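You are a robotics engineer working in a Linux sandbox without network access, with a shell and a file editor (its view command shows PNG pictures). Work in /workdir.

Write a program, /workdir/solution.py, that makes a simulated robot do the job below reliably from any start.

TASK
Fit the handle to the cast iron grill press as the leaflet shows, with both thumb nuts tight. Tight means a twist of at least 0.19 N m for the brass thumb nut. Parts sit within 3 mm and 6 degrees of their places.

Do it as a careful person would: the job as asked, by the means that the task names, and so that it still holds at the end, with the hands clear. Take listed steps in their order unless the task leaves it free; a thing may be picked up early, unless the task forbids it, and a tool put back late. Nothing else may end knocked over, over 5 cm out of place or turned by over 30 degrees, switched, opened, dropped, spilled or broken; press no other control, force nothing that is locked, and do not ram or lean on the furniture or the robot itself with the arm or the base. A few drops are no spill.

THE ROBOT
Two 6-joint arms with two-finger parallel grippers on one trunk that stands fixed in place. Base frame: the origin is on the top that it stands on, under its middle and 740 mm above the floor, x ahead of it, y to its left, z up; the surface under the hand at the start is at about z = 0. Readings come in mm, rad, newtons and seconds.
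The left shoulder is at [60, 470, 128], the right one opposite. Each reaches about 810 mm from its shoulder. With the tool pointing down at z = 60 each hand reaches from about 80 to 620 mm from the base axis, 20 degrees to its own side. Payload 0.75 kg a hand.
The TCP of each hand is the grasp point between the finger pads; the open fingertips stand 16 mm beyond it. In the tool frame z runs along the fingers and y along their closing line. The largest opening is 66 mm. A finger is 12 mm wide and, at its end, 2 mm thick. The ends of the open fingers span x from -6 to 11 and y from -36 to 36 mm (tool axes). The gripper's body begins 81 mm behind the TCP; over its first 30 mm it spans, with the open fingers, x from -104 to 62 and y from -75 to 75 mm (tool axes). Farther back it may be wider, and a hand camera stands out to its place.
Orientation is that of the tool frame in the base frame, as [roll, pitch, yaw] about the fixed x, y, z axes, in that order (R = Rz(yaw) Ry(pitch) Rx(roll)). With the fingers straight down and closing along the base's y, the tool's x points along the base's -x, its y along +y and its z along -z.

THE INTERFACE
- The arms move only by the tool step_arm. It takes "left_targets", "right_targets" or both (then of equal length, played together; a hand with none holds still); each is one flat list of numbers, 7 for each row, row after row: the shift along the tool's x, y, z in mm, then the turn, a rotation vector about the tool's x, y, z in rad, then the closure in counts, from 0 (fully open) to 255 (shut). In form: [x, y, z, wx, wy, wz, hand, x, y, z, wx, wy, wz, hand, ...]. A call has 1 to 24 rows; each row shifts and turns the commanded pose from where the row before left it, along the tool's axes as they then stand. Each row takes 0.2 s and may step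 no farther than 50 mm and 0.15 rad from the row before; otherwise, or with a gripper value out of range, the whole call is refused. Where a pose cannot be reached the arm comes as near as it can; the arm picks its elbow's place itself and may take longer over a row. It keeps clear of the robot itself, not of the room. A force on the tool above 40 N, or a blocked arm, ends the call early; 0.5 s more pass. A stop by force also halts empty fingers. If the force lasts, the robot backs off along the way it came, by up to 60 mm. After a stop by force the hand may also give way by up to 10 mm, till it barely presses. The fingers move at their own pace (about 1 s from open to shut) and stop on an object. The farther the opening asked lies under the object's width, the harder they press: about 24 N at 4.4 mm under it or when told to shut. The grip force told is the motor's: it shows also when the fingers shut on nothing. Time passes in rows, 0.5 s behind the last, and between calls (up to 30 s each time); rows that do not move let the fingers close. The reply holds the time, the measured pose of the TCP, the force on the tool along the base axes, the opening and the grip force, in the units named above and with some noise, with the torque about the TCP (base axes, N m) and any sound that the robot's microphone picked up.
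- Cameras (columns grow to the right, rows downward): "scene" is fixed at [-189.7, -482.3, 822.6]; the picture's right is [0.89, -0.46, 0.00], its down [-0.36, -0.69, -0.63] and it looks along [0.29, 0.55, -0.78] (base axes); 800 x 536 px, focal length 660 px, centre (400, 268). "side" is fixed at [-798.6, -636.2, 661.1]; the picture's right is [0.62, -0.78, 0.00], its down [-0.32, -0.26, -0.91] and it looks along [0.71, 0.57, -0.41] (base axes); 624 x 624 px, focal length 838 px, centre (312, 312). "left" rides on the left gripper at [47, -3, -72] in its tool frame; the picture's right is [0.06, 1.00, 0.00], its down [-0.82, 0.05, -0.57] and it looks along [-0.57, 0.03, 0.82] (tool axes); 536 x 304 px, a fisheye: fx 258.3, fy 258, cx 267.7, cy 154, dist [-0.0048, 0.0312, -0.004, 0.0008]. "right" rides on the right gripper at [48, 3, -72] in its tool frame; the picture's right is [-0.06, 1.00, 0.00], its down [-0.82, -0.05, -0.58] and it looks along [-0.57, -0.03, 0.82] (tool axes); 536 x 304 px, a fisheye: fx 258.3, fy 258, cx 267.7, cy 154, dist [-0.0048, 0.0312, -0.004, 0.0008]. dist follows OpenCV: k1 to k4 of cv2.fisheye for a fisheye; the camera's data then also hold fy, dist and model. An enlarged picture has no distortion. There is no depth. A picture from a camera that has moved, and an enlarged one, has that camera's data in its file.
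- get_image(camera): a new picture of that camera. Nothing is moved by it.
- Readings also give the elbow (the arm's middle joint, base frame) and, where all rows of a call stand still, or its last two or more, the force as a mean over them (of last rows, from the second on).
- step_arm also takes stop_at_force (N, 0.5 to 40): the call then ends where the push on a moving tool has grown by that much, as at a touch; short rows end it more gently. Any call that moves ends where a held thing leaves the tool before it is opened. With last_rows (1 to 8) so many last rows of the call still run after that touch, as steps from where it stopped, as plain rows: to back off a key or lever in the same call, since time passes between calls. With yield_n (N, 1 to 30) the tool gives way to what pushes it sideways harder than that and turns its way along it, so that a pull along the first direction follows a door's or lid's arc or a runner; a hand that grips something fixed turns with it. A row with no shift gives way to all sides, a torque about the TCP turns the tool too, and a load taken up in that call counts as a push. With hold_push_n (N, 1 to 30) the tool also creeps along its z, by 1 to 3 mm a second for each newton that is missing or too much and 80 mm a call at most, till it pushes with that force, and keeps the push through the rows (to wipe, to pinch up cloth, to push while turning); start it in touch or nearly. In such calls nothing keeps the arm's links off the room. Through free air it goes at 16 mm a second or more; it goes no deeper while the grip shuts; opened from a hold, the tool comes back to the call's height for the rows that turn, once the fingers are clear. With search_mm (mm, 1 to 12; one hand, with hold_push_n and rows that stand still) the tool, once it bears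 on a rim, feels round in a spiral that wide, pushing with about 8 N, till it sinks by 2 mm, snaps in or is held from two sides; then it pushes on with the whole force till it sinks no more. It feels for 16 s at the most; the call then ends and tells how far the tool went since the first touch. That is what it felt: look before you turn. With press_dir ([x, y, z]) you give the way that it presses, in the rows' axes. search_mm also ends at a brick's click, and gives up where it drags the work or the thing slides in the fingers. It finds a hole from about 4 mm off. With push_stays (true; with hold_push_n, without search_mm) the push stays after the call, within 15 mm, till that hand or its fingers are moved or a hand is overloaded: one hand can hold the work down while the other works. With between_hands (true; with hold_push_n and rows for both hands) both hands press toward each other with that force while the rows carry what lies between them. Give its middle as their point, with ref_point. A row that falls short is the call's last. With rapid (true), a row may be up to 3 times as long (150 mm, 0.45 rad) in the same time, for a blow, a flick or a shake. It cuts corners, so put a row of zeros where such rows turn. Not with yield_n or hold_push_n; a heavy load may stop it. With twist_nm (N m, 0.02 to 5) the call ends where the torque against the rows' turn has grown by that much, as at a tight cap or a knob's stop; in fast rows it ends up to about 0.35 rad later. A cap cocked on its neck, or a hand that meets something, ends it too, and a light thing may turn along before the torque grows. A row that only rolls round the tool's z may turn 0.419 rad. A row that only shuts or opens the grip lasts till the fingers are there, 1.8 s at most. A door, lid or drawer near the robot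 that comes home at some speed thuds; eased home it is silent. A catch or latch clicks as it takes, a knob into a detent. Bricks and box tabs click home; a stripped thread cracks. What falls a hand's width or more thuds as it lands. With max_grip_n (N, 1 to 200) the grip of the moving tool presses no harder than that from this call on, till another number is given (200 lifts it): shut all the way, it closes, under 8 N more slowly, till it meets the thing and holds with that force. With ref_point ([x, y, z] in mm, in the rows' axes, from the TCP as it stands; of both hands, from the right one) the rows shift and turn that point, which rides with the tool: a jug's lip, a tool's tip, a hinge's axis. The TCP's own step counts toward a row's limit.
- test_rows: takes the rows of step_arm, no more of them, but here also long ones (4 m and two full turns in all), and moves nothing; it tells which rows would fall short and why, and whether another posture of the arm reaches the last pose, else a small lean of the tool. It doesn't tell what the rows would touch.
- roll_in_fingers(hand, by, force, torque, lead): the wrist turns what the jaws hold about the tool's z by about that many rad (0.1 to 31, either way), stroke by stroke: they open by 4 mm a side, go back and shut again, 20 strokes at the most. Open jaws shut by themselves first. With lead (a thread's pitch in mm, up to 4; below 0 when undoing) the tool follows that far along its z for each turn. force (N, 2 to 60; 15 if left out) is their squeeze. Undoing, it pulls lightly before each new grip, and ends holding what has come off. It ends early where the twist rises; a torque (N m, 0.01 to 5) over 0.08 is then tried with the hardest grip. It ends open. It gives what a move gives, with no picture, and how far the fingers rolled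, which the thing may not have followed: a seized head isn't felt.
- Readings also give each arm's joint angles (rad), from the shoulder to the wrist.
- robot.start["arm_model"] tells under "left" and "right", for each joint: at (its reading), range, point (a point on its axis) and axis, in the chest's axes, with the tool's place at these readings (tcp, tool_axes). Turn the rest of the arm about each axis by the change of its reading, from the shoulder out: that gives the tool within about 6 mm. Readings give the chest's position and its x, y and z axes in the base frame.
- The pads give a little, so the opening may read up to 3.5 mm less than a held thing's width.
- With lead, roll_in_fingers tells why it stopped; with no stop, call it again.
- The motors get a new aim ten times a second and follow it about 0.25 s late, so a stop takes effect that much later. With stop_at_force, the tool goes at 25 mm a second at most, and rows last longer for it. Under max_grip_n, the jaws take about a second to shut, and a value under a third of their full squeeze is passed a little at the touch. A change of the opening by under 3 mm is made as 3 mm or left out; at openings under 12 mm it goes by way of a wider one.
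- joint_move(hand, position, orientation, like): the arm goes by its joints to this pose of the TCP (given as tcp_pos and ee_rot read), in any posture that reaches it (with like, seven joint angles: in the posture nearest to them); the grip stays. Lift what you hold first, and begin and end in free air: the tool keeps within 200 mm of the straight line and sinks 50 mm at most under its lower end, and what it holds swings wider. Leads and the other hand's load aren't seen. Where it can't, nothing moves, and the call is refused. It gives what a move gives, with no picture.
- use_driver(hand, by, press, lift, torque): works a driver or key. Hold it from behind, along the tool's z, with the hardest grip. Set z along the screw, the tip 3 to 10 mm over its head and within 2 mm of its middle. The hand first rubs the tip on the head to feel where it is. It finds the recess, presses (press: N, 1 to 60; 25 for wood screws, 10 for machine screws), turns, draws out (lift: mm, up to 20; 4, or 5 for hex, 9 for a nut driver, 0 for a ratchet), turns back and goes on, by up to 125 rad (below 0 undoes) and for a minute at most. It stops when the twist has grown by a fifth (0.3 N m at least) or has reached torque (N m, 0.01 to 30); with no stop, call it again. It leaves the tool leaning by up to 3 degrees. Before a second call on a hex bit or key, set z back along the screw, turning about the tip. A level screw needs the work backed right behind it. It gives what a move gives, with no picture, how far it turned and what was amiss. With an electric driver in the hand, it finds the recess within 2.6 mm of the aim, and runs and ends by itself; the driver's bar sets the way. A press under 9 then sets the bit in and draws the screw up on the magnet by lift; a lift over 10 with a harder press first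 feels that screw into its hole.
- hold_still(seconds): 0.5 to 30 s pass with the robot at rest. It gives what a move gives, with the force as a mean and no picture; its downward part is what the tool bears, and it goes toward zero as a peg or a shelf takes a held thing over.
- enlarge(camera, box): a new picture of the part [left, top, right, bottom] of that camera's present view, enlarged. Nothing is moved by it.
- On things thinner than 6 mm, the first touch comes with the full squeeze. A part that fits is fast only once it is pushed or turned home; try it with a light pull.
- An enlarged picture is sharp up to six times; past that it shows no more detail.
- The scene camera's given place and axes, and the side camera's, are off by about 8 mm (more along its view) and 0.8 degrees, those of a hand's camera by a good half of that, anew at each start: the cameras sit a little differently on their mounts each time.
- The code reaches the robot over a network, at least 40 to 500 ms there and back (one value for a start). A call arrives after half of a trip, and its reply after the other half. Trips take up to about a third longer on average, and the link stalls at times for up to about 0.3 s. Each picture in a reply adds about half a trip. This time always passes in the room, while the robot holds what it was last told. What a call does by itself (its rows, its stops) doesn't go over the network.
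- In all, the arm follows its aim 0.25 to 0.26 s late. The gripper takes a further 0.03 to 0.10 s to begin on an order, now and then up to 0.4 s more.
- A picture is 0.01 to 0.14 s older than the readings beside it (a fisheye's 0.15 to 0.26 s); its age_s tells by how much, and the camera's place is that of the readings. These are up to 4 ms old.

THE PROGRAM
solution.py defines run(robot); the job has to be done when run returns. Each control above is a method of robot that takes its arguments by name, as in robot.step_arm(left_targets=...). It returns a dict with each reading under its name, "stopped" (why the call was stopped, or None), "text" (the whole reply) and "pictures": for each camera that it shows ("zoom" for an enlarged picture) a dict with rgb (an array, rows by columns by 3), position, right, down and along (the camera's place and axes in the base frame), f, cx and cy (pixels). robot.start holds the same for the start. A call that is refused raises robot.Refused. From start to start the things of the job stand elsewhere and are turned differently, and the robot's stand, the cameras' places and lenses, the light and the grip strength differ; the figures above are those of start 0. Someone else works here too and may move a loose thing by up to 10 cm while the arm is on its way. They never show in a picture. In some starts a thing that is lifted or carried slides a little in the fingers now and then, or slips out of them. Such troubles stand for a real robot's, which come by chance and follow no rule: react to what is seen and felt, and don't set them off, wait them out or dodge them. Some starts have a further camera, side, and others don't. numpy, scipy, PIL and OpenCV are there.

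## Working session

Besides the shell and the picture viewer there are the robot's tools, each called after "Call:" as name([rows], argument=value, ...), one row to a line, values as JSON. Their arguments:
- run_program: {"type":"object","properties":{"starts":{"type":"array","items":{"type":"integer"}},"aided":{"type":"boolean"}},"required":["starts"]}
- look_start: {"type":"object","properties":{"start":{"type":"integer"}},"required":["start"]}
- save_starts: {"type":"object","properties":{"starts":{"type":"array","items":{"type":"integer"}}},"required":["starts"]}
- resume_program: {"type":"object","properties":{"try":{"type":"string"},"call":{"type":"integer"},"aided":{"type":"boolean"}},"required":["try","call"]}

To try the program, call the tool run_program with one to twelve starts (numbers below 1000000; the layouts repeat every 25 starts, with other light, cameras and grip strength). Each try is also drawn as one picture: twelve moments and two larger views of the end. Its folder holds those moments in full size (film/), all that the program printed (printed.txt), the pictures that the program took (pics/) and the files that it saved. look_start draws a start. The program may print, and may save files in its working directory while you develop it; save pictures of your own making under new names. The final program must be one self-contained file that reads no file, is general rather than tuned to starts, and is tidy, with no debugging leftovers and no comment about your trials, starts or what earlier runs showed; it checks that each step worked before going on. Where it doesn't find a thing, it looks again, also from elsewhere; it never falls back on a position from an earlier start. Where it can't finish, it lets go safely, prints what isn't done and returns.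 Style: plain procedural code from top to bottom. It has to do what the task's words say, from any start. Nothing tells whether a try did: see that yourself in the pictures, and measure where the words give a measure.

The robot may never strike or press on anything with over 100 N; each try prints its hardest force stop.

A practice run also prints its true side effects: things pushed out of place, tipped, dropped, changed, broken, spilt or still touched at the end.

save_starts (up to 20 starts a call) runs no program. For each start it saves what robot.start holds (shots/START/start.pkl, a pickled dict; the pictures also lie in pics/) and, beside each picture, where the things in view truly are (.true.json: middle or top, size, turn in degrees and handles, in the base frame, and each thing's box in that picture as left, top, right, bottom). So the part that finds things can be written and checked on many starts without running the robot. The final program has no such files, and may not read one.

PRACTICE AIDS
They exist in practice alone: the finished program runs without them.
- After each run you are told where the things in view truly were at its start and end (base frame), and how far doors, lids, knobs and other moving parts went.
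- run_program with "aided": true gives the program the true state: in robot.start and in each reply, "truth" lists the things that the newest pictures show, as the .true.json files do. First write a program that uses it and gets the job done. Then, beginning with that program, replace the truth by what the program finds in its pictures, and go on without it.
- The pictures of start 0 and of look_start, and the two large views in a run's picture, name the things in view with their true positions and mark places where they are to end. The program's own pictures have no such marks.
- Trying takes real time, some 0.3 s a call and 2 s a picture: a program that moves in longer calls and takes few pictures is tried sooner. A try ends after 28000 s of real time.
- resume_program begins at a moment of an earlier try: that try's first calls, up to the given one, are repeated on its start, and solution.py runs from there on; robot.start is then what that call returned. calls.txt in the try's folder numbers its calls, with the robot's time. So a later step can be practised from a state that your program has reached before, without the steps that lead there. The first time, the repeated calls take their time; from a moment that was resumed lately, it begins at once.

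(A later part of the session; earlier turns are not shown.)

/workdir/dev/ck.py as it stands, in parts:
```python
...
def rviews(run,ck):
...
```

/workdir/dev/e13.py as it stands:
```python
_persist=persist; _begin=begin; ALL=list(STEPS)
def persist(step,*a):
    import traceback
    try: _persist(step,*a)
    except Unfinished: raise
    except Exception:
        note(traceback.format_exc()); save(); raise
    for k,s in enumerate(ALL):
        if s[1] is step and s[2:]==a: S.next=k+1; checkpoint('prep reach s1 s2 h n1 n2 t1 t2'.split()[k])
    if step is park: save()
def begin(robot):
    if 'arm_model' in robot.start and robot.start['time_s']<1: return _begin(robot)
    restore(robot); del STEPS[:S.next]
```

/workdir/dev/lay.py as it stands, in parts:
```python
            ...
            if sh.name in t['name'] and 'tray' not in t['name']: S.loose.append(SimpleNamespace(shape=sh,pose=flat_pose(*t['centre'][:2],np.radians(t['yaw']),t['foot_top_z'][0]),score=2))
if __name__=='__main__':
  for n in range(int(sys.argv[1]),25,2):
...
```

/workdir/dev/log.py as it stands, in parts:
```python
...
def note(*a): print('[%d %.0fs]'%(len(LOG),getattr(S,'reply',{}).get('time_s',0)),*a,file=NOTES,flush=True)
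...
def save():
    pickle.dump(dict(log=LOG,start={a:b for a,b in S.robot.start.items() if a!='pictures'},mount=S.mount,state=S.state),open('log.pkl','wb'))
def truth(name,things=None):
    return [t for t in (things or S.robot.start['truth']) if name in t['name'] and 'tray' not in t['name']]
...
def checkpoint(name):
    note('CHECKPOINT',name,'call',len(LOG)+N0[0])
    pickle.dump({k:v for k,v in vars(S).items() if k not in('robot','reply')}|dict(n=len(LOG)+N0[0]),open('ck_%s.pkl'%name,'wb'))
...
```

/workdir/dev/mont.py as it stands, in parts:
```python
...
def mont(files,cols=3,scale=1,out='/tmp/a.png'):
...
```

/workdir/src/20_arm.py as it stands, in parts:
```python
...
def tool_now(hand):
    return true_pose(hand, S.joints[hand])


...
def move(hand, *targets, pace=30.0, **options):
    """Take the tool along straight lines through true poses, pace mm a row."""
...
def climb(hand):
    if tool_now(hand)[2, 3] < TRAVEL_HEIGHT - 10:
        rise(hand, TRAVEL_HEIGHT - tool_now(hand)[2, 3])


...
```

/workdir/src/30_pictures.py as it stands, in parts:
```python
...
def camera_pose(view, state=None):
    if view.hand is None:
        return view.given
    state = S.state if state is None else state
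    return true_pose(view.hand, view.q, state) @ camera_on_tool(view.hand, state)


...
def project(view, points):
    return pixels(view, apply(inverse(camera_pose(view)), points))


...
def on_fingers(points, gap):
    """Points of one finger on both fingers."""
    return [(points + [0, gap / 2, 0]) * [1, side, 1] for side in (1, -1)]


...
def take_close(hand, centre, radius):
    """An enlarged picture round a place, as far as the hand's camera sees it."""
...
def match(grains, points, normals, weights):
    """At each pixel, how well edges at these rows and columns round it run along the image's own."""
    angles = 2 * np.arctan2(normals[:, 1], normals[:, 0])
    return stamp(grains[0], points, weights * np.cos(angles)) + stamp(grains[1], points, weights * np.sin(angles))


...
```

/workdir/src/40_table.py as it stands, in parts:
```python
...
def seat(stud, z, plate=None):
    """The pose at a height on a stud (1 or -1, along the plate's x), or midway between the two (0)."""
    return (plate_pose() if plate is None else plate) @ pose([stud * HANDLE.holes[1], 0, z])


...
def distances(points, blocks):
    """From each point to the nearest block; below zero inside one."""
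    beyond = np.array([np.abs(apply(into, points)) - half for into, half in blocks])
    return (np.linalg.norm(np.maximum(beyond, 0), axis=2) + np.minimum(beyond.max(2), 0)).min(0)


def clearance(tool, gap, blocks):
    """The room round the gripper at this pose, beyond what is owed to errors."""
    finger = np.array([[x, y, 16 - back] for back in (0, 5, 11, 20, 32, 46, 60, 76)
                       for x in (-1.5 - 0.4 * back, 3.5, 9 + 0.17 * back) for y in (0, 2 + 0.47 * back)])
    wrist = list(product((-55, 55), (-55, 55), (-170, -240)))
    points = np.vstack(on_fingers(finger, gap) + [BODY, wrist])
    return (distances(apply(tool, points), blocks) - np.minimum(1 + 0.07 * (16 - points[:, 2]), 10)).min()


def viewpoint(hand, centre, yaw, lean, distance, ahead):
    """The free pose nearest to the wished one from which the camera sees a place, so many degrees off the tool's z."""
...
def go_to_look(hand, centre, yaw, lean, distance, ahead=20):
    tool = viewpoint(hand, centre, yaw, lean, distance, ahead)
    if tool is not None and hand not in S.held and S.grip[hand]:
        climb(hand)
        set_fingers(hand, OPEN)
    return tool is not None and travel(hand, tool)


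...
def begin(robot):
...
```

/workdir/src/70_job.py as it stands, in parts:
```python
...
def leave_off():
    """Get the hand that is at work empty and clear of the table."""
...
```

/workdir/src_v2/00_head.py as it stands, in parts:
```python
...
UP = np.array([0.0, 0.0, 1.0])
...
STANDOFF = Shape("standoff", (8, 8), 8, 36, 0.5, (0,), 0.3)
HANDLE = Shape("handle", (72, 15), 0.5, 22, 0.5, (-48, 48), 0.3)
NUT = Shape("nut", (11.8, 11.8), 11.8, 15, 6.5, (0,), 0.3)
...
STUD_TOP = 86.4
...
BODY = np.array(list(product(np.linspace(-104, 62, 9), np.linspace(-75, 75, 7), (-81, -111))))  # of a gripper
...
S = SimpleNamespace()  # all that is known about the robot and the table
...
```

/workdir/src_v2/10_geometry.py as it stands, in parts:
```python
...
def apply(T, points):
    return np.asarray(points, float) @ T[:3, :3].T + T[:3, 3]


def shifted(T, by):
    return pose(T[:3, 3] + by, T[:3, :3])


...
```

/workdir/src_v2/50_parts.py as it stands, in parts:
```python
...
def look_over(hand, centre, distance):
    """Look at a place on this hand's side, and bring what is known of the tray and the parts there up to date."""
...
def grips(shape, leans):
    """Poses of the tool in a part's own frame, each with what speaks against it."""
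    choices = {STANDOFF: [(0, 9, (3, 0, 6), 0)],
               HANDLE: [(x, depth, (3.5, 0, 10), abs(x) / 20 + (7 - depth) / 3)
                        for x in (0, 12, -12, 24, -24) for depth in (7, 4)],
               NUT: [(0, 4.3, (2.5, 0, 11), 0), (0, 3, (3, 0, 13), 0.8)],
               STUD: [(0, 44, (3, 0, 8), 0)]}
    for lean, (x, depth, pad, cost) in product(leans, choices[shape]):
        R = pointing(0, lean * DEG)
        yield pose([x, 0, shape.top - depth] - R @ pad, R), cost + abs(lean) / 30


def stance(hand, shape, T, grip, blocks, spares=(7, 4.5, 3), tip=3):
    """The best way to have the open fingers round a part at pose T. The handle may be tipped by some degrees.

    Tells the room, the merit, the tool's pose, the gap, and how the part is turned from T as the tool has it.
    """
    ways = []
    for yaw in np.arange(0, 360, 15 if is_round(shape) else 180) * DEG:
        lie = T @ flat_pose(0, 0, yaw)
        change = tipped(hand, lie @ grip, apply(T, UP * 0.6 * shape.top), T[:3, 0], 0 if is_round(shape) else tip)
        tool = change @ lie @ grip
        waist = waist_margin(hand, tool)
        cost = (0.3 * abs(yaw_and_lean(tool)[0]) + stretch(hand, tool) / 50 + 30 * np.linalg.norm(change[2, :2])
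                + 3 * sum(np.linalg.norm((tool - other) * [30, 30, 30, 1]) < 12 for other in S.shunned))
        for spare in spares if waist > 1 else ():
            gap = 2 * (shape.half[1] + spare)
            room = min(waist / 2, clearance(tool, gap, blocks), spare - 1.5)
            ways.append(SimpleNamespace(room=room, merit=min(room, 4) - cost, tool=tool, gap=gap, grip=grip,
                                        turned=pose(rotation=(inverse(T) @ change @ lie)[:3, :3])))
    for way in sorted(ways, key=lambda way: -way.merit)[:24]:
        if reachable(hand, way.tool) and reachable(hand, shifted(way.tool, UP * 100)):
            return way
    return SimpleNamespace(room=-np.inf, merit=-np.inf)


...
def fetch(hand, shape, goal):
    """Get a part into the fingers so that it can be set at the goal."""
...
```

```bash
cd /workdir && sed -n 84,110p runs/023_start322/notes.txt | grep "down\|held\|<" | cut -c1-170; python3 - <<'E'
import sys; sys.path.insert(0,'/workdir/dev')
from ck import *
V=rviews('023_start322','/workdir/runs/023_start322/ck_h.pkl')
L=S.L
for n in (224,239,254,269,287,301):
    for e in L['log'][n-2:n+1]:
        r=e['r']; print(e['n'],e['name'],r.get('right_finger_gap'),r.get('right_grasp_force'),r.get('right_force'),r.get('right_tcp_pos'))
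    print()
sel=[v for v in V.values() if v.e['n'] in (214,219,230,236,251,266,281,298,302)]
mont([v.rgb for v in sel],3,0.7)
E
```

```text
[223 459s]   down [-0.42 -0.79 -0.12  0.    0.01 -0.  ]
[238 495s]   down [ 0.42  0.17 -0.55 -0.    0.    0.  ]
[253 532s]   down [-0.09  0.31 -0.56  0.    0.    0.  ]
[268 568s]   down [-0.26  0.24 -0.4   0.    0.    0.  ]
[286 609s]   down [0.11 0.52 0.01 0.   0.01 0.  ]
[301 642s]   down [ 0.41  0.49 -0.3   0.    0.   -0.01]
[304 649s] held 0.8 80 0 0 [-2.46  0.31 -1.11 -0.13 -0.07 -0.  ] 22.3
223 step_arm 38.2 0.1 [-0.6, -0.1, -0.9] [60.2, -193.3, 28.0]
224 step_arm 24.8 26.7 [0.8, -1.3, -0.5] [60.7, -193.3, 28.3]
225 step_arm 34.6 0.0 [-0.6, -1.9, -0.9] [60.5, -193.0, 28.4]

238 step_arm 37.8 0.0 [0.5, 0.4, -1.0] [53.6, -193.1, 27.4]
239 step_arm 24.8 27.6 [0.4, -0.4, 0.4] [53.3, -192.8, 27.6]
240 step_arm 34.9 0.1 [0.2, 0.6, -0.6] [53.8, -192.8, 27.4]

253 step_arm 37.8 0.1 [-0.6, -0.8, -0.3] [55.8, -196.8, 25.7]
254 step_arm 25.2 27.4 [-1.2, -1.5, -1.0] [55.5, -195.9, 26.4]
255 step_arm 35.3 0.1 [1.3, -0.5, -0.4] [56.4, -195.3, 26.1]

268 step_arm 38.2 0.2 [-0.8, -3.6, -0.9] [53.9, -196.4, 27.4]
269 step_arm 25.6 26.9 [0.7, -1.3, -1.5] [53.5, -195.6, 28.1]
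270 step_arm 35.3 0.0 [-0.1, -2.5, -1.5] [53.9, -195.5, 28.0]

286 step_arm 38.2 0.1 [-0.8, 1.0, -2.0] [55.6, -199.2, 25.0]
287 step_arm 25.2 26.8 [0.8, 0.1, -1.1] [55.5, -198.4, 25.3]
288 step_arm 35.3 0.0 [-0.4, 0.8, -0.8] [55.2, -198.0, 25.5]

300 step_arm 38.2 0.1 [2.4, 2.1, -2.8] [58.0, -197.4, 27.4]
301 step_arm 38.2 0.1 [0.1, -1.5, -2.4] [57.7, -198.9, 27.4]
302 step_arm 22.3 27.1 [0.8, -0.3, 4.1] [58.0, -197.2, 30.0]
```

View /tmp/a.png

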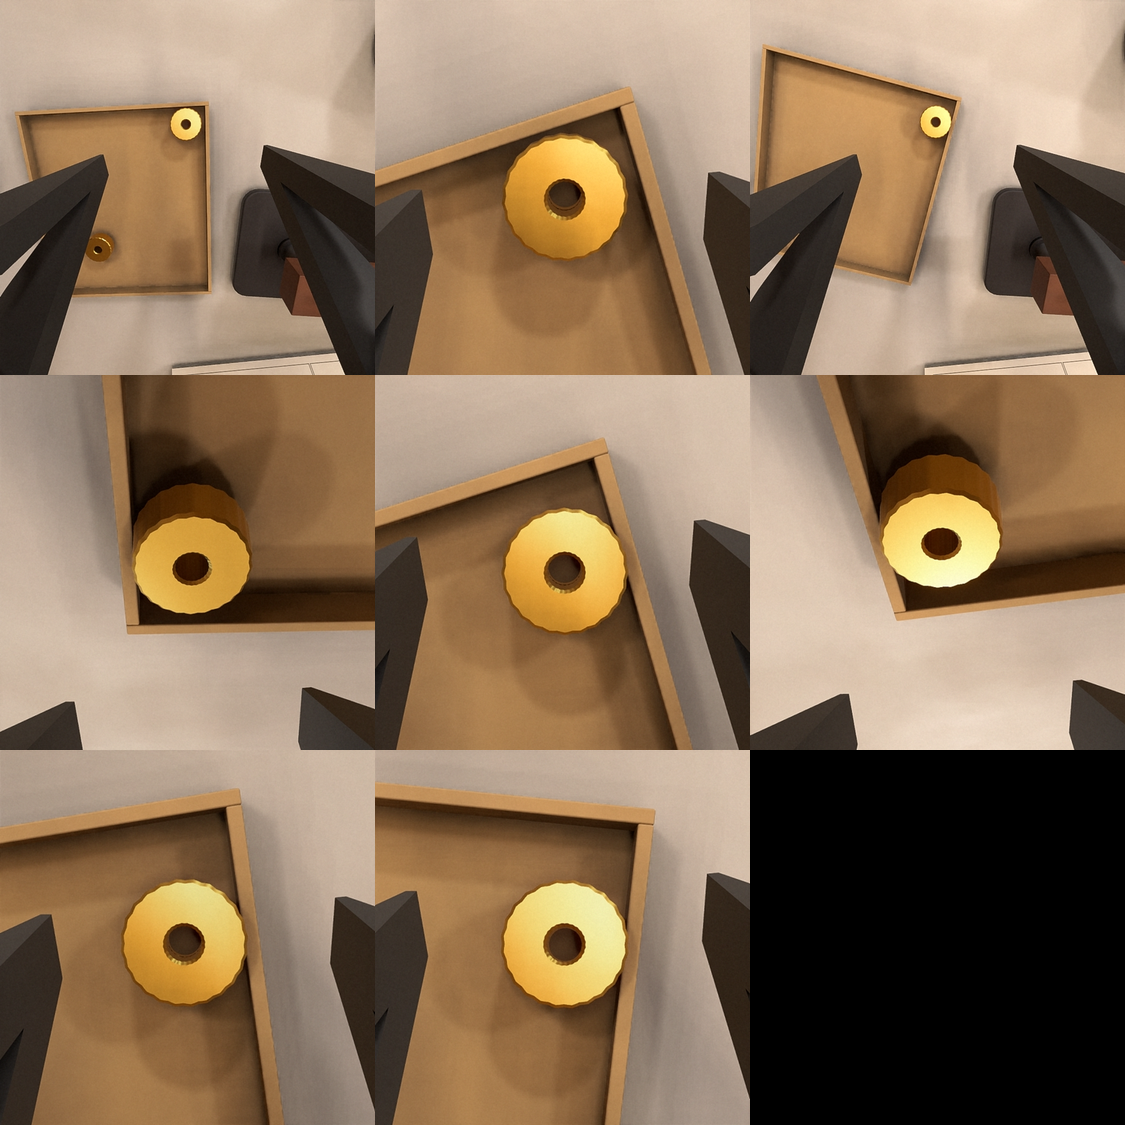

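```bash
cd /workdir && python3 - <<'E'
import sys; sys.path.insert(0,'/workdir/dev'); from ed import *
fn('40_table.py','clearance','''
def clearance(tool, gap, blocks, stroke=0):
    """The room round the gripper at this pose and along each fingertip's stroke, beyond what is owed to errors."""
    finger = np.array([[x, y, 16 - back] for back in (0, 5, 11, 20, 32, 46, 60, 76)
                       for x in (-1.5 - 0.4 * back, 3.5, 9 + 0.17 * back)
                       for y in (np.linspace(-stroke, 2 + 0.47 * back, 5) if back < 6 else (0, 2 + 0.47 * back))])
    wrist = list(product((-55, 55), (-55, 55), (-170, -240)))
    points = np.vstack(on_fingers(finger, gap) + [BODY, wrist])
    return (distances(apply(tool, points), blocks) - np.minimum(1 + 0.07 * (16 - points[:, 2]), 10)).min()
''')
sub('50_parts.py','clearance(tool, gap, blocks), spare - 1.5)','clearance(tool, gap, blocks, spare - 2), spare - 1.5)')
sub('50_parts.py','''(0, 3, (3, 0, 13), 0.8)],''','''(0, 3, (3, 0, 13), 0.8),
                     (0, 2.5, (1, 0, 15.5), 2), (0, 2.5, (6.5, 0, 15.5), 2)],''')
E
cat > dev/e14.py <<'E'
rng=np.random.default_rng(int(time.time()))
def drop(hand,shape,stud):
    global play
    fetch(hand,shape,seat(stud,50))
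    part=S.held.pop(hand); mode=rng.integers(3)
    if mode: climb(hand)
    here=tool_now(hand); old=play
    def p(hand,rows,end,**o):
        rows=np.reshape(rows,(-1,7)); k=rng.integers(max(1,len(rows)-4)); rows[k:,6]=40; S.grip[hand]=40; S.k=k/max(1,len(rows)-3)
        return old(hand,rows.ravel().tolist(),end,**o)
    target=shifted(here,UP*70) if mode==0 else viewpoint(hand,seat(stud,STUD_TOP)[:3,3],rng.uniform(-1,1),rng.uniform(0,.5),150,12)
    play=p; move(hand,target,pace=10 if mode==0 else 30); play=old
    spot=(here[:3,3]+S.k*(target-here)[:3,3])*[1,1,0]
    known=[t['centre'] for t in S.robot.start['truth']]+SEEN
    look_over(hand,spot,330)
    new=[t for t in truth(shape.name,S.truth) if min(np.linalg.norm(np.subtract(t['centre'],k)) for k in known)>2.5]
    for t in new[:1]:
        SEEN.append(t['centre']); note('DROPPED',shape.name,'mode',mode,'from',spot[:2].round(),t['centre'],'yaw',t['yaw'],'tilt',t['tilt'],t['foot_top_z'])
        if t['centre'][2]>-10 and (t['tilt']>2 or rng.random()<0.3):
            look_over(hand,np.array(t['centre'],float),170+shape.half[0]*1.5)
            if go_to_look(hand,np.array(t['centre'],float),rng.uniform(-1.5,1.5),rng.uniform(-.4,.5),135): take_close(hand,np.array(t['centre'],float),1.2*shape.half[0]+20)
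    if not new: note('DROPPED',shape.name,'not in view',spot)
SEEN=[]
def run(robot):
    begin(robot)
    try:
        persist(prepare); checkpoint('prep')
        for a in [('right',NUT,1),('right',NUT,-1),('right',NUT,1),('left',STANDOFF,1),('left',STANDOFF,-1),('left',HANDLE,0)]:
            try: drop(*a)
            except Mishap as m: note('MISHAP',m); leave_off()
        checkpoint('end')
    finally: save()
E
dev/mk.sh dev/e13.py && timeout 280 python3 dev/mock.py 3 2>&1 | tail -5 | cut -c1-200; dev/mk.sh dev/e14.py && timeout 280 python3 dev/mock.py 3 2>&1 | tail -5 | cut -c1-200
```

```text
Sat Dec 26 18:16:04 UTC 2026
The handle is fitted and both nuts are tight.
mock ran to its end after 393 moves
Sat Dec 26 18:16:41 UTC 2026
mock ran to its end after 134 moves
```

Call:
run_program(starts=[302,303,304,306,307,308,311,314,315,317,319,322], aided=true)

```text
start 302: the program ran to its end; ended at 412 s after 219 calls; force stops 0; side effects: none; picture: runs/024_start302/film.png
truly, at the start (base frame, mm): grill press plate middle [137.0, -47.0, 44.0], turned -89.0 degrees; wooden press handle middle [164.0, 180.0, 15.0], turned -94.0 degrees; steel standoff middle [107.0, 267.0, 22.0], turned -154.0 degrees; steel standoff middle [101.0, 207.0, 22.0], turned 24.0 degrees; brass thumb nut middle [79.0, -230.0, 12.0], turned -72.0 degrees; brass thumb nut middle [126.0, -262.0, 12.0], turned -109.0 degrees; grill press leaflet middle [377.0, -12.0, 133.0], turned -95.0 degrees; press nut tray middle [135.0, -265.0, 7.0], turned -90.0 degrees; press handle tray middle [129.0, 182.0, 7.0], turned -94.0 degrees
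truly, at the end (base frame, mm): grill press plate middle [137.0, -47.0, 44.0], turned -89.0 degrees; wooden press handle middle [164.0, 180.0, 15.0], turned -94.0 degrees; steel standoff middle [107.0, 268.0, 19.0], turned -158.0 degrees; steel standoff middle [144.0, 77.0, 17.0], turned 58.0 degrees; brass thumb nut middle [115.0, -153.0, 11.0], turned -12.0 degrees; brass thumb nut middle [126.0, -262.0, 12.0], turned -109.0 degrees; press handle tray middle [129.0, 182.0, 7.0], turned -94.0 degrees; grill press leaflet middle [377.0, -12.0, 133.0], turned -95.0 degrees; press nut tray middle [135.0, -265.0, 7.0], turned -90.0 degrees

start 303: the program ran to its end; ended at 371 s after 207 calls; force stops 0; side effects: none; picture: runs/024_start303/film.png
truly, at the start (base frame, mm): grill press plate middle [137.0, -65.0, 44.0], turned -80.0 degrees; wooden press handle middle [170.0, 203.0, 15.0], turned -88.0 degrees; steel standoff middle [64.0, 236.0, 22.0], turned 167.0 degrees; steel standoff middle [193.0, 101.0, 18.0], turned -142.0 degrees; brass thumb nut middle [205.0, -262.0, 12.0], turned 177.0 degrees; brass thumb nut middle [143.0, -314.0, 12.0], turned -159.0 degrees; grill press leaflet middle [358.0, 3.0, 133.0], turned -87.0 degrees; press handle tray middle [135.0, 202.0, 7.0], turned -88.0 degrees; press nut tray middle [137.0, -268.0, 7.0], turned -96.0 degrees
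truly, at the end (base frame, mm): grill press plate middle [137.0, -65.0, 44.0], turned -80.0 degrees; wooden press handle middle [170.0, 203.0, 15.0], turned -88.0 degrees; steel standoff middle [86.0, 181.0, 22.0], turned 180.0 degrees; steel standoff middle [193.0, 101.0, 18.0], turned -142.0 degrees; brass thumb nut middle [199.0, -248.0, 12.0], turned -174.0 degrees; brass thumb nut middle [25.0, -158.0, 11.0], turned 4.0 degrees; press handle tray middle [135.0, 202.0, 7.0], turned -88.0 degrees; grill press leaflet middle [358.0, 3.0, 133.0], turned -87.0 degrees; press nut tray middle [137.0, -268.0, 7.0], turned -96.0 degrees

start 304: the program ran to its end; ended at 529 s after 263 calls; force stops 0; side effects: none; picture: runs/024_start304/film.png
truly, at the start (base frame, mm): grill press plate middle [118.0, -16.0, 44.0], turned -91.0 degrees; wooden press handle middle [103.0, 227.0, 15.0], turned -90.0 degrees; steel standoff middle [163.0, 210.0, 18.0], turned -28.0 degrees; steel standoff middle [-3.0, 155.0, 22.0], turned 148.0 degrees; brass thumb nut middle [145.0, -178.0, 12.0], turned -25.0 degrees; brass thumb nut middle [147.0, -223.0, 12.0], turned 41.0 degrees; grill press leaflet middle [332.0, -6.0, 133.0], turned -94.0 degrees; press nut tray middle [85.0, -215.0, 7.0], turned -90.0 degrees; press handle tray middle [68.0, 227.0, 7.0], turned -90.0 degrees
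truly, at the end (base frame, mm): grill press plate middle [118.0, -16.0, 44.0], turned -91.0 degrees; wooden press handle middle [103.0, 227.0, 15.0], turned -90.0 degrees; steel standoff middle [166.0, 214.0, 8.0], turned -7.0 degrees; steel standoff middle [225.0, 78.0, 8.0], turned -3.0 degrees; brass thumb nut middle [146.0, -184.0, 12.0], turned 106.0 degrees; brass thumb nut middle [141.0, -99.0, 23.0], turned -130.0 degrees; press handle tray middle [68.0, 227.0, 7.0], turned -90.0 degrees; grill press leaflet middle [333.0, -6.0, 133.0], turned -94.0 degrees; press nut tray middle [87.0, -214.0, 7.0], turned -91.0 degrees

start 306: the program ran to its end; ended at 340 s after 209 calls; force stops 0; side effects: none; picture: runs/024_start306/film.png
truly, at the start (base frame, mm): grill press plate middle [131.0, -61.0, 44.0], turned -84.0 degrees; wooden press handle middle [178.0, 204.0, 15.0], turned -91.0 degrees; steel standoff middle [131.0, 285.0, 22.0], turned 114.0 degrees; steel standoff middle [163.0, 81.0, 18.0], turned -33.0 degrees; brass thumb nut middle [169.0, -287.0, 12.0], turned -150.0 degrees; brass thumb nut middle [174.0, -216.0, 12.0], turned 128.0 degrees; grill press leaflet middle [352.0, -103.0, 133.0], turned -93.0 degrees; press handle tray middle [143.0, 204.0, 7.0], turned -91.0 degrees; press nut tray middle [129.0, -268.0, 7.0], turned -87.0 degrees
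truly, at the end (base frame, mm): grill press plate middle [131.0, -61.0, 44.0], turned -84.0 degrees; wooden press handle middle [178.0, 204.0, 15.0], turned -91.0 degrees; steel standoff middle [131.0, 285.0, 22.0], turned 96.0 degrees; steel standoff middle [166.0, -5.0, 20.0], turned -15.0 degrees; brass thumb nut middle [169.0, -287.0, 12.0], turned -150.0 degrees; brass thumb nut middle [168.0, -123.0, 20.0], turned 146.0 degrees; press handle tray middle [143.0, 204.0, 7.0], turned -91.0 degrees; press nut tray middle [129.0, -268.0, 7.0], turned -87.0 degrees; grill press leaflet middle [352.0, -103.0, 133.0], turned -93.0 degrees

start 307: the program ran to its end; ended at 375 s after 231 calls; force stops 0; side effects: none; picture: runs/024_start307/film.png
truly, at the start (base frame, mm): grill press plate middle [165.0, -45.0, 44.0], turned -65.0 degrees; wooden press handle middle [186.0, 182.0, 15.0], turned -88.0 degrees; steel standoff middle [55.0, 191.0, 18.0], turned -90.0 degrees; steel standoff middle [96.0, 289.0, 18.0], turned 116.0 degrees; brass thumb nut middle [183.0, -205.0, 12.0], turned -20.0 degrees; brass thumb nut middle [67.0, -298.0, 12.0], turned -29.0 degrees; grill press leaflet middle [390.0, -113.0, 133.0], turned -94.0 degrees; press nut tray middle [130.0, -258.0, 7.0], turned -98.0 degrees; press handle tray middle [151.0, 181.0, 7.0], turned -88.0 degrees
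truly, at the end (base frame, mm): grill press plate middle [165.0, -45.0, 44.0], turned -65.0 degrees; wooden press handle middle [186.0, 182.0, 15.0], turned -88.0 degrees; steel standoff middle [53.0, 191.0, 15.0], turned -88.0 degrees; steel standoff middle [96.0, 289.0, 18.0], turned 116.0 degrees; brass thumb nut middle [186.0, -153.0, 9.0], turned -9.0 degrees; brass thumb nut middle [122.0, -214.0, 12.0], turned 52.0 degrees; press handle tray middle [151.0, 181.0, 7.0], turned -88.0 degrees; press nut tray middle [130.0, -258.0, 7.0], turned -98.0 degrees; grill press leaflet middle [390.0, -113.0, 133.0], turned -94.0 degrees

start 308: the program ran to its end; ended at 404 s after 227 calls; force stops 0; side effects: none; picture: runs/024_start308/film.png
truly, at the start (base frame, mm): grill press plate middle [148.0, -47.0, 44.0], turned -106.0 degrees; wooden press handle middle [166.0, 189.0, 15.0], turned -87.0 degrees; steel standoff middle [90.0, 191.0, 22.0], turned -87.0 degrees; steel standoff middle [87.0, 291.0, 18.0], turned 102.0 degrees; brass thumb nut middle [195.0, -277.0, 12.0], turned -177.0 degrees; brass thumb nut middle [131.0, -271.0, 12.0], turned -138.0 degrees; grill press leaflet middle [342.0, -75.0, 133.0], turned -91.0 degrees; press nut tray middle [122.0, -261.0, 7.0], turned -80.0 degrees; press handle tray middle [131.0, 187.0, 7.0], turned -87.0 degrees
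truly, at the end (base frame, mm): grill press plate middle [148.0, -47.0, 44.0], turned -106.0 degrees; wooden press handle middle [166.0, 143.0, 21.0], turned -62.0 degrees; steel standoff middle [91.0, 184.0, 22.0], turned -69.0 degrees; steel standoff middle [87.0, 291.0, 18.0], turned 102.0 degrees; brass thumb nut middle [195.0, -277.0, 12.0], turned -177.0 degrees; brass thumb nut middle [160.0, -114.0, 20.0], turned -112.0 degrees; press handle tray middle [131.0, 187.0, 7.0], turned -87.0 degrees; grill press leaflet middle [342.0, -75.0, 133.0], turned -91.0 degrees; press nut tray middle [122.0, -261.0, 7.0], turned -80.0 degrees

start 311: the program ran to its end; ended at 378 s after 225 calls; force stops 0; side effects: none; picture: runs/024_start311/film.png
truly, at the start (base frame, mm): grill press plate middle [138.0, -72.0, 44.0], turned -97.0 degrees; wooden press handle middle [159.0, 187.0, 15.0], turned -82.0 degrees; steel standoff middle [93.0, 262.0, 22.0], turned 44.0 degrees; steel standoff middle [96.0, 105.0, 22.0], turned 128.0 degrees; brass thumb nut middle [114.0, -314.0, 12.0], turned 174.0 degrees; brass thumb nut middle [178.0, -293.0, 12.0], turned 108.0 degrees; grill press leaflet middle [374.0, -52.0, 133.0], turned -85.0 degrees; press handle tray middle [125.0, 183.0, 7.0], turned -82.0 degrees; press nut tray middle [135.0, -265.0, 7.0], turned -90.0 degrees
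truly, at the end (base frame, mm): grill press plate middle [138.0, -72.0, 44.0], turned -97.0 degrees; wooden press handle middle [158.0, 176.0, 15.0], turned -78.0 degrees; steel standoff middle [245.0, 107.0, 8.0], turned 139.0 degrees; steel standoff middle [96.0, 104.0, 22.0], turned 129.0 degrees; brass thumb nut middle [114.0, -314.0, 12.0], turned 179.0 degrees; brass thumb nut middle [179.0, -243.0, 12.0], turned 107.0 degrees; press handle tray middle [125.0, 183.0, 7.0], turned -82.0 degrees; grill press leaflet middle [374.0, -52.0, 133.0], turned -85.0 degrees; press nut tray middle [135.0, -265.0, 7.0], turned -90.0 degrees; roller rail tray middle [55.0, 260.0, -269.0], turned -90.0 degrees

start 314: the program ran to its end; ended at 421 s after 203 calls; force stops 0; side effects: none; picture: runs/024_start314/film.png
truly, at the start (base frame, mm): grill press plate middle [175.0, -40.0, 44.0], turned -119.0 degrees; wooden press handle middle [126.0, 250.0, 15.0], turned -2.0 degrees; steel standoff middle [50.0, 206.0, 22.0], turned -155.0 degrees; steel standoff middle [96.0, 205.0, 22.0], turned 113.0 degrees; brass thumb nut middle [164.0, -213.0, 12.0], turned 37.0 degrees; brass thumb nut middle [197.0, -298.0, 12.0], turned -46.0 degrees; grill press leaflet middle [391.0, -37.0, 133.0], turned -91.0 degrees; press nut tray middle [132.0, -267.0, 7.0], turned -89.0 degrees; press handle tray middle [125.0, 209.0, 7.0], turned -95.0 degrees
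truly, at the end (base frame, mm): grill press plate middle [175.0, -40.0, 44.0], turned -119.0 degrees; wooden press handle middle [170.0, 77.0, 17.0], turned 15.0 degrees; steel standoff middle [123.0, 150.0, 12.0], turned 177.0 degrees; steel standoff middle [95.0, 205.0, 22.0], turned 113.0 degrees; brass thumb nut middle [176.0, -87.0, 20.0], turned -60.0 degrees; brass thumb nut middle [197.0, -298.0, 12.0], turned -46.0 degrees; press handle tray middle [125.0, 209.0, 7.0], turned -95.0 degrees; grill press leaflet middle [391.0, -37.0, 133.0], turned -91.0 degrees; press nut tray middle [132.0, -267.0, 7.0], turned -89.0 degrees

start 315: the program ran to its end; ended at 323 s after 200 calls; force stops 0; side effects: none; picture: runs/024_start315/film.png
truly, at the start (base frame, mm): grill press plate middle [140.0, -68.0, 44.0], turned -80.0 degrees; wooden press handle middle [165.0, 163.0, 15.0], turned 100.0 degrees; steel standoff middle [77.0, 187.0, 22.0], turned 42.0 degrees; steel standoff middle [40.0, 126.0, 18.0], turned -104.0 degrees; brass thumb nut middle [117.0, -210.0, 12.0], turned 22.0 degrees; brass thumb nut middle [166.0, -283.0, 12.0], turned -57.0 degrees; grill press leaflet middle [376.0, 12.0, 133.0], turned -89.0 degrees; press handle tray middle [137.0, 181.0, 7.0], turned -90.0 degrees; press nut tray middle [129.0, -269.0, 7.0], turned -87.0 degrees
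truly, at the end (base frame, mm): grill press plate middle [140.0, -68.0, 44.0], turned -80.0 degrees; wooden press handle middle [165.0, 163.0, 15.0], turned 100.0 degrees; steel standoff middle [124.0, 50.0, 18.0], turned 16.0 degrees; steel standoff middle [40.0, 126.0, 18.0], turned -104.0 degrees; brass thumb nut middle [104.0, -236.0, 12.0], turned -49.0 degrees; brass thumb nut middle [160.0, -172.0, 11.0], turned -158.0 degrees; press handle tray middle [137.0, 181.0, 7.0], turned -90.0 degrees; grill press leaflet middle [376.0, 12.0, 133.0], turned -89.0 degrees; press nut tray middle [129.0, -271.0, 7.0], turned -88.0 degrees

start 317: the program ran to its end; ended at 399 s after 226 calls; force stops 0; side effects: none; picture: runs/024_start317/film.png
truly, at the start (base frame, mm): grill press plate middle [263.0, -32.0, 44.0], turned 91.0 degrees; wooden press handle middle [302.0, 168.0, 15.0], turned -92.0 degrees; steel standoff middle [185.0, 103.0, 22.0], turned -46.0 degrees; steel standoff middle [206.0, 229.0, 22.0], turned 56.0 degrees; brass thumb nut middle [302.0, -219.0, 12.0], turned -136.0 degrees; brass thumb nut middle [250.0, -249.0, 12.0], turned -100.0 degrees; press handle tray middle [238.0, 186.0, 7.0], turned -90.0 degrees; grill press leaflet middle [479.0, -163.0, 133.0], turned -100.0 degrees; press nut tray middle [235.0, -265.0, 7.0], turned -90.0 degrees
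truly, at the end (base frame, mm): grill press plate middle [263.0, -32.0, 44.0], turned 91.0 degrees; wooden press handle middle [301.0, 168.0, 15.0], turned -92.0 degrees; steel standoff middle [185.0, 103.0, 22.0], turned -46.0 degrees; steel standoff middle [208.0, 226.0, 22.0], turned 63.0 degrees; brass thumb nut middle [298.0, -213.0, 12.0], turned -152.0 degrees; brass thumb nut middle [240.0, -226.0, 12.0], turned 38.0 degrees; press handle tray middle [238.0, 186.0, 7.0], turned -90.0 degrees; press nut tray middle [235.0, -265.0, 7.0], turned -90.0 degrees; grill press leaflet middle [479.0, -163.0, 133.0], turned -100.0 degrees

start 319: the program ran to its end; ended at 377 s after 213 calls; force stops 0; side effects: none; picture: runs/024_start319/film.png
truly, at the start (base frame, mm): grill press plate middle [131.0, -44.0, 44.0], turned -101.0 degrees; wooden press handle middle [156.0, 198.0, 15.0], turned -91.0 degrees; steel standoff middle [119.0, 183.0, 22.0], turned 96.0 degrees; steel standoff middle [55.0, 282.0, 22.0], turned 151.0 degrees; brass thumb nut middle [175.0, -323.0, 12.0], turned -120.0 degrees; brass thumb nut middle [204.0, -275.0, 12.0], turned 75.0 degrees; grill press leaflet middle [378.0, -91.0, 133.0], turned -79.0 degrees; press handle tray middle [121.0, 198.0, 7.0], turned -91.0 degrees; press nut tray middle [135.0, -265.0, 7.0], turned -90.0 degrees
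truly, at the end (base frame, mm): grill press plate middle [131.0, -44.0, 44.0], turned -101.0 degrees; wooden press handle middle [157.0, 197.0, 15.0], turned -91.0 degrees; steel standoff middle [104.0, 162.0, 12.0], turned -153.0 degrees; steel standoff middle [55.0, 283.0, 22.0], turned 141.0 degrees; brass thumb nut middle [168.0, -211.0, 12.0], turned -179.0 degrees; brass thumb nut middle [204.0, -275.0, 12.0], turned 74.0 degrees; press handle tray middle [121.0, 198.0, 7.0], turned -91.0 degrees; press nut tray middle [135.0, -265.0, 7.0], turned -90.0 degrees; grill press leaflet middle [378.0, -91.0, 133.0], turned -79.0 degrees

start 322: the program ran to its end; ended at 425 s after 217 calls; force stops 0; side effects: none; picture: runs/024_start322/film.png
truly, at the start (base frame, mm): grill press plate middle [146.0, -53.0, 44.0], turned -84.0 degrees; wooden press handle middle [160.0, 174.0, 15.0], turned -98.0 degrees; steel standoff middle [59.0, 233.0, 22.0], turned -103.0 degrees; steel standoff middle [208.0, 251.0, 22.0], turned 179.0 degrees; brass thumb nut middle [154.0, -274.0, 12.0], turned 54.0 degrees; brass thumb nut middle [53.0, -192.0, 12.0], turned 8.0 degrees; grill press leaflet middle [383.0, -1.0, 133.0], turned -85.0 degrees; press handle tray middle [126.0, 179.0, 7.0], turned -98.0 degrees; press nut tray middle [122.0, -250.0, 7.0], turned -91.0 degrees
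truly, at the end (base frame, mm): grill press plate middle [146.0, -53.0, 44.0], turned -84.0 degrees; wooden press handle middle [160.0, 174.0, 15.0], turned -98.0 degrees; steel standoff middle [85.0, 53.0, 8.0], turned 57.0 degrees; steel standoff middle [208.0, 251.0, 22.0], turned 179.0 degrees; brass thumb nut middle [154.0, -274.0, 12.0], turned 55.0 degrees; brass thumb nut middle [177.0, -121.0, 20.0], turned -123.0 degrees; press handle tray middle [126.0, 179.0, 7.0], turned -98.0 degrees; grill press leaflet middle [383.0, -1.0, 133.0], turned -85.0 degrees; press nut tray middle [121.0, -250.0, 7.0], turned -90.0 degrees
```

```bash
cd /workdir; for r in runs/024_*; do grep -H "DROPPED\|MISHAP" $r/notes.txt | sed 's/runs.024_start//; s/.notes.txt//; s/DROPPED//' | cut -c1-140; done; cat runs/024_*/notes.txt | grep creep | awk '{print ($4>0.6)+($4>2)}' | sort | uniq -c; cat runs/024_*/calls.txt | grep -c "enlarge\|get_image"
```

```text
302:[102 200s] MISHAP the nut slipped out of the fingers
302:[127 241s]  nut mode 0 from [  86. -231.] [82.0, -228.0, 12.0] yaw -66.0 tilt 0 [4.0, 19.0]
302:[150 281s]  nut mode 2 from [ 105. -202.] [115.0, -153.0, 11.0] yaw -12.0 tilt 90 [-5.0, 28.0]
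302:[180 337s]  standoff mode 2 from [136.  83.] [144.0, 77.0, 17.0] yaw 57.0 tilt 52 [-2.0, 36.0]
302:[207 387s]  standoff mode 2 from [156.  73.] [107.0, 268.0, 19.0] yaw -158.0 tilt 64 [1.0, 36.0]
302:[219 412s] MISHAP there is no way to grip the handle
303:[109 200s]  nut not in view [ 144.03 -312.92    0.  ]
303:[131 240s]  nut mode 2 from [ 153. -105.] [25.0, -158.0, 11.0] yaw 4.0 tilt 90 [0.0, 23.0]
303:[158 286s]  nut mode 1 from [ 196. -231.] [199.0, -248.0, 12.0] yaw -174.0 tilt 0 [4.0, 19.0]
303:[179 325s] MISHAP the standoff slipped out of the fingers
303:[204 365s]  standoff mode 1 from [ 97. 179.] [86.0, 181.0, 22.0] yaw 180.0 tilt 0 [4.0, 40.0]
303:[207 370s] MISHAP there is no way to grip the handle
304:[113 223s]  nut mode 2 from [153. -89.] [141.0, -99.0, 23.0] yaw -130.0 tilt 90 [9.0, 38.0]
304:[144 289s]  nut mode 2 from [ 145. -137.] [145.0, -186.0, 12.0] yaw 110.0 tilt 0 [4.0, 19.0]
304:[175 351s]  nut not in view [ 143.6  -184.84    0.  ]
304:[222 449s]  standoff mode 2 from [179. 131.] [225.0, 78.0, 8.0] yaw -3.0 tilt 90 [0.0, 15.0]
304:[252 506s]  standoff mode 0 from [163. 209.] [166.0, 214.0, 8.0] yaw -7.0 tilt 90 [-3.0, 19.0]
304:[263 528s] MISHAP there is no way to grip the handle
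306:[108 178s]  nut not in view [ 176.56 -215.99    0.  ]
306:[132 216s]  nut mode 2 from [ 173. -115.] [167.0, -122.0, 20.0] yaw 156.0 tilt 0 [12.0, 27.0]
306:[153 248s]  nut not in view [ 174.28 -120.25    0.  ]
306:[176 289s]  standoff mode 1 from [162. -43.] [166.0, -5.0, 20.0] yaw -15.0 tilt 90 [9.0, 31.0]
306:[206 335s]  standoff not in view [137.01 288.14   0.  ]
306:[209 340s] MISHAP there is no way to grip the handle
307:[113 188s]  nut mode 1 from [  92. -270.] [81.0, -273.0, 12.0] yaw -36.0 tilt 0 [4.0, 19.0]
307:[134 220s]  nut mode 2 from [ 131. -154.] [122.0, -214.0, 12.0] yaw 52.0 tilt 180 [4.0, 19.0]
307:[169 274s]  nut mode 2 from [ 204. -125.] [186.0, -153.0, 9.0] yaw -9.0 tilt 14 [-2.0, 20.0]
307:[199 322s]  standoff not in view [ 63.76 187.85   0.  ]
307:[218 350s]  standoff mode 2 from [ 63. 188.] [53.0, 191.0, 15.0] yaw -88.0 tilt 60 [0.0, 31.0]
307:[231 375s] MISHAP there is no way to grip the handle
308:[109 198s]  nut not in view [ 135.78 -272.05    0.  ]
308:[128 230s]  nut mode 2 from [ 146. -207.] [139.0, -225.0, 12.0] yaw -151.0 tilt 0 [4.0, 19.0]
308:[157 284s]  nut mode 2 from [ 169. -105.] [160.0, -114.0, 20.0] yaw -112.0 tilt 0 [12.0, 27.0]
308:[179 318s]  standoff mode 0 from [100. 191.] [91.0, 187.0, 22.0] yaw -85.0 tilt 0 [4.0, 40.0]
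308:[192 340s] MISHAP the standoff slipped out of the fingers
308:[220 391s]  handle mode 1 from [170. 135.] [166.0, 143.0, 21.0] yaw -62.0 tilt 5 [4.0, 38.0]
311:[109 189s]  nut not in view [ 119.64 -305.59    0.  ]
311:[129 220s]  nut mode 2 from [ 183. -221.] [176.0, -244.0, 12.0] yaw 107.0 tilt 0 [4.0, 19.0]
311:[149 253s]  nut mode 1 from [ 187. -242.] [179.0, -243.0, 12.0] yaw 107.0 tilt 0 [4.0, 19.0]
311:[172 289s]  standoff mode 1 from [156.  43.] [245.0, 107.0, 8.0] yaw 139.0 tilt 90 [-2.0, 18.0]
311:[198 330s]  standoff not in view [105.48 105.12   0.  ]
311:[219 368s]  handle mode 1 from [168. 141.] [158.0, 176.0, 15.0] yaw -78.0 tilt 0 [4.0, 26.0]
314:[104 226s]  nut mode 1 from [ 177. -173.] [176.0, -87.0, 20.0] yaw -60.0 tilt 180 [12.0, 27.0]
314:[120 259s] MISHAP the nut is no longer where it was
314:[130 277s] MISHAP the nut is no longer where it was
314:[151 316s]  standoff mode 1 from [ 76. 184.] [65.0, 187.0, 22.0] yaw -143.0 tilt 0 [4.0, 40.0]
314:[171 353s]  standoff mode 1 from [127.  62.] [128.0, 126.0, 18.0] yaw 154.0 tilt 115 [1.0, 36.0]
314:[197 407s]  handle mode 1 from [171.  92.] [170.0, 77.0, 17.0] yaw 15.0 tilt 26 [0.0, 33.0]
315:[109 181s]  nut mode 2 from [ 127. -196.] [104.0, -235.0, 12.0] yaw -49.0 tilt 180 [4.0, 19.0]
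315:[139 227s]  nut mode 1 from [ 166. -178.] [160.0, -172.0, 11.0] yaw -158.0 tilt 90 [-3.0, 26.0]
315:[155 253s] MISHAP the nut is no longer where it was
315:[176 288s]  standoff mode 2 from [100. 142.] [92.0, 146.0, 22.0] yaw 33.0 tilt 0 [4.0, 40.0]
315:[197 318s]  standoff mode 1 from [129.  47.] [124.0, 50.0, 18.0] yaw 16.0 tilt 0 [0.0, 36.0]
315:[200 323s] MISHAP there is no way to grip the handle
317:[108 196s]  nut not in view [ 256.96 -248.55    0.  ]
317:[128 228s]  nut mode 2 from [ 273. -194.] [240.0, -226.0, 12.0] yaw 38.0 tilt 180 [4.0, 19.0]
317:[157 284s]  nut mode 2 from [ 304. -200.] [298.0, -213.0, 12.0] yaw -152.0 tilt 0 [4.0, 19.0]
317:[178 319s]  standoff not in view [207.95 227.24   0.  ]
317:[196 348s]  standoff mode 0 from [215. 227.] [208.0, 226.0, 22.0] yaw 63.0 tilt 0 [4.0, 40.0]
317:[226 399s]  handle not in view [302.9  170.72   0.  ]
319:[107 190s]  nut not in view [ 176.95 -312.41    0.  ]
319:[127 226s]  nut mode 2 from [ 172. -205.] [168.0, -213.0, 12.0] yaw -171.0 tilt 0 [4.0, 19.0]
319:[146 260s]  nut not in view [ 171.9  -214.12    0.  ]
319:[167 296s]  standoff mode 1 from [150.  79.] [104.0, 162.0, 12.0] yaw -153.0 tilt 90 [2.0, 22.0]
319:[194 342s]  standoff not in view [ 64.79 285.01   0.  ]
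319:[213 376s]  handle not in view [160.4  220.08   0.  ]
322:[109 223s]  nut not in view [  62.43 -199.21    0.  ]
322:[133 267s]  nut mode 2 from [ 115. -103.] [76.0, -158.0, 8.0] yaw -14.0 tilt 0 [0.0, 15.0]
322:[156 311s]  nut mode 1 from [  79. -164.] [177.0, -121.0, 20.0] yaw -123.0 tilt 180 [12.0, 27.0]
322:[180 357s] MISHAP the standoff slipped out of the fingers
322:[205 402s]  standoff mode 2 from [134.  68.] [85.0, 53.0, 8.0] yaw 57.0 tilt 90 [-2.0, 18.0]
322:[217 424s] MISHAP there is no way to grip the handle
    283 0
    173 1
765
```

```bash
cd /workdir && cat > dev/drops.py <<'E'
import sys; sys.path.insert(0,'/workdir/dev')
from ck import *
import re
def cases():
    """(run, shape, truth, views) for each dropped part that was looked at"""
    out=[]
    for d in sorted(glob.glob('/workdir/runs/024_*')):
        run=os.path.basename(d); V=list(rviews(run,d+'/ck_end.pkl').values()); snap={k:getattr(S,k) for k in('arm','mount','chest','trays','leaflet','lens','joints')}
        for l in open(d+'/notes.txt'):
            m=re.match(r'\[(\d+) .*DROPPED (\w+) mode.*\] (\[.*?\]) yaw (\S+) tilt (\S+)',l)
            if m:
                n=int(m[1]); c=np.array(eval(m[3])); vs=[]
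                for v in V:
                    if n-1<=v.e['n']<n+16 and any(np.abs(np.array(t['centre'])-c).max()<1.5 for t in v.e['r'].get('truth',[])):
                        if vs and np.abs(vs[-1].q-v.q).max()<0.03: vs.pop()
                        vs.append(v)
                out.append(dict(run=run,name=m[2],c=c,yaw=float(m[4]),tilt=float(m[5]),views=vs[:3],snap=snap))
    return out
if __name__=='__main__':
    C=cases()
    for c in C:
        for v in c['views']: v.e={'n':v.e['n'],'truth':v.e['r'].get('truth')}
    pickle.dump(C,open('/workdir/dev/drops.pkl','wb'))
    ims=[]
    for c in C:
        if c['tilt']>2:
            vars(S).update(c['snap']); row=[]
            for v in c['views']:
                S.state=v.state; uv=project(v,c['c'][None])[0]; r=int(v.focal[0]*(90 if c['name']=='handle' else 34)/np.linalg.norm(camera_pose(v)[:3,3]-c['c']))
                im=cv2.resize(cv2.getRectSubPix(v.rgb,(2*r,2*r),tuple(map(float,uv))),(160,160),interpolation=cv2.INTER_CUBIC); cv2.putText(im,f"{c['run'][-3:]} {c['tilt']:.0f}",(2,12),0,0.45,(0,255,0)); row.append(im)
            ims+=row+[np.zeros((160,160,3),np.uint8)]*(3-len(row))
    mont(ims,9,1)
E
python3 dev/drops.py; ls -la dev/drops.pkl
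```

```text
-rw-r--r-- 1 agent agent 1032786864 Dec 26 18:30 dev/drops.pkl
```

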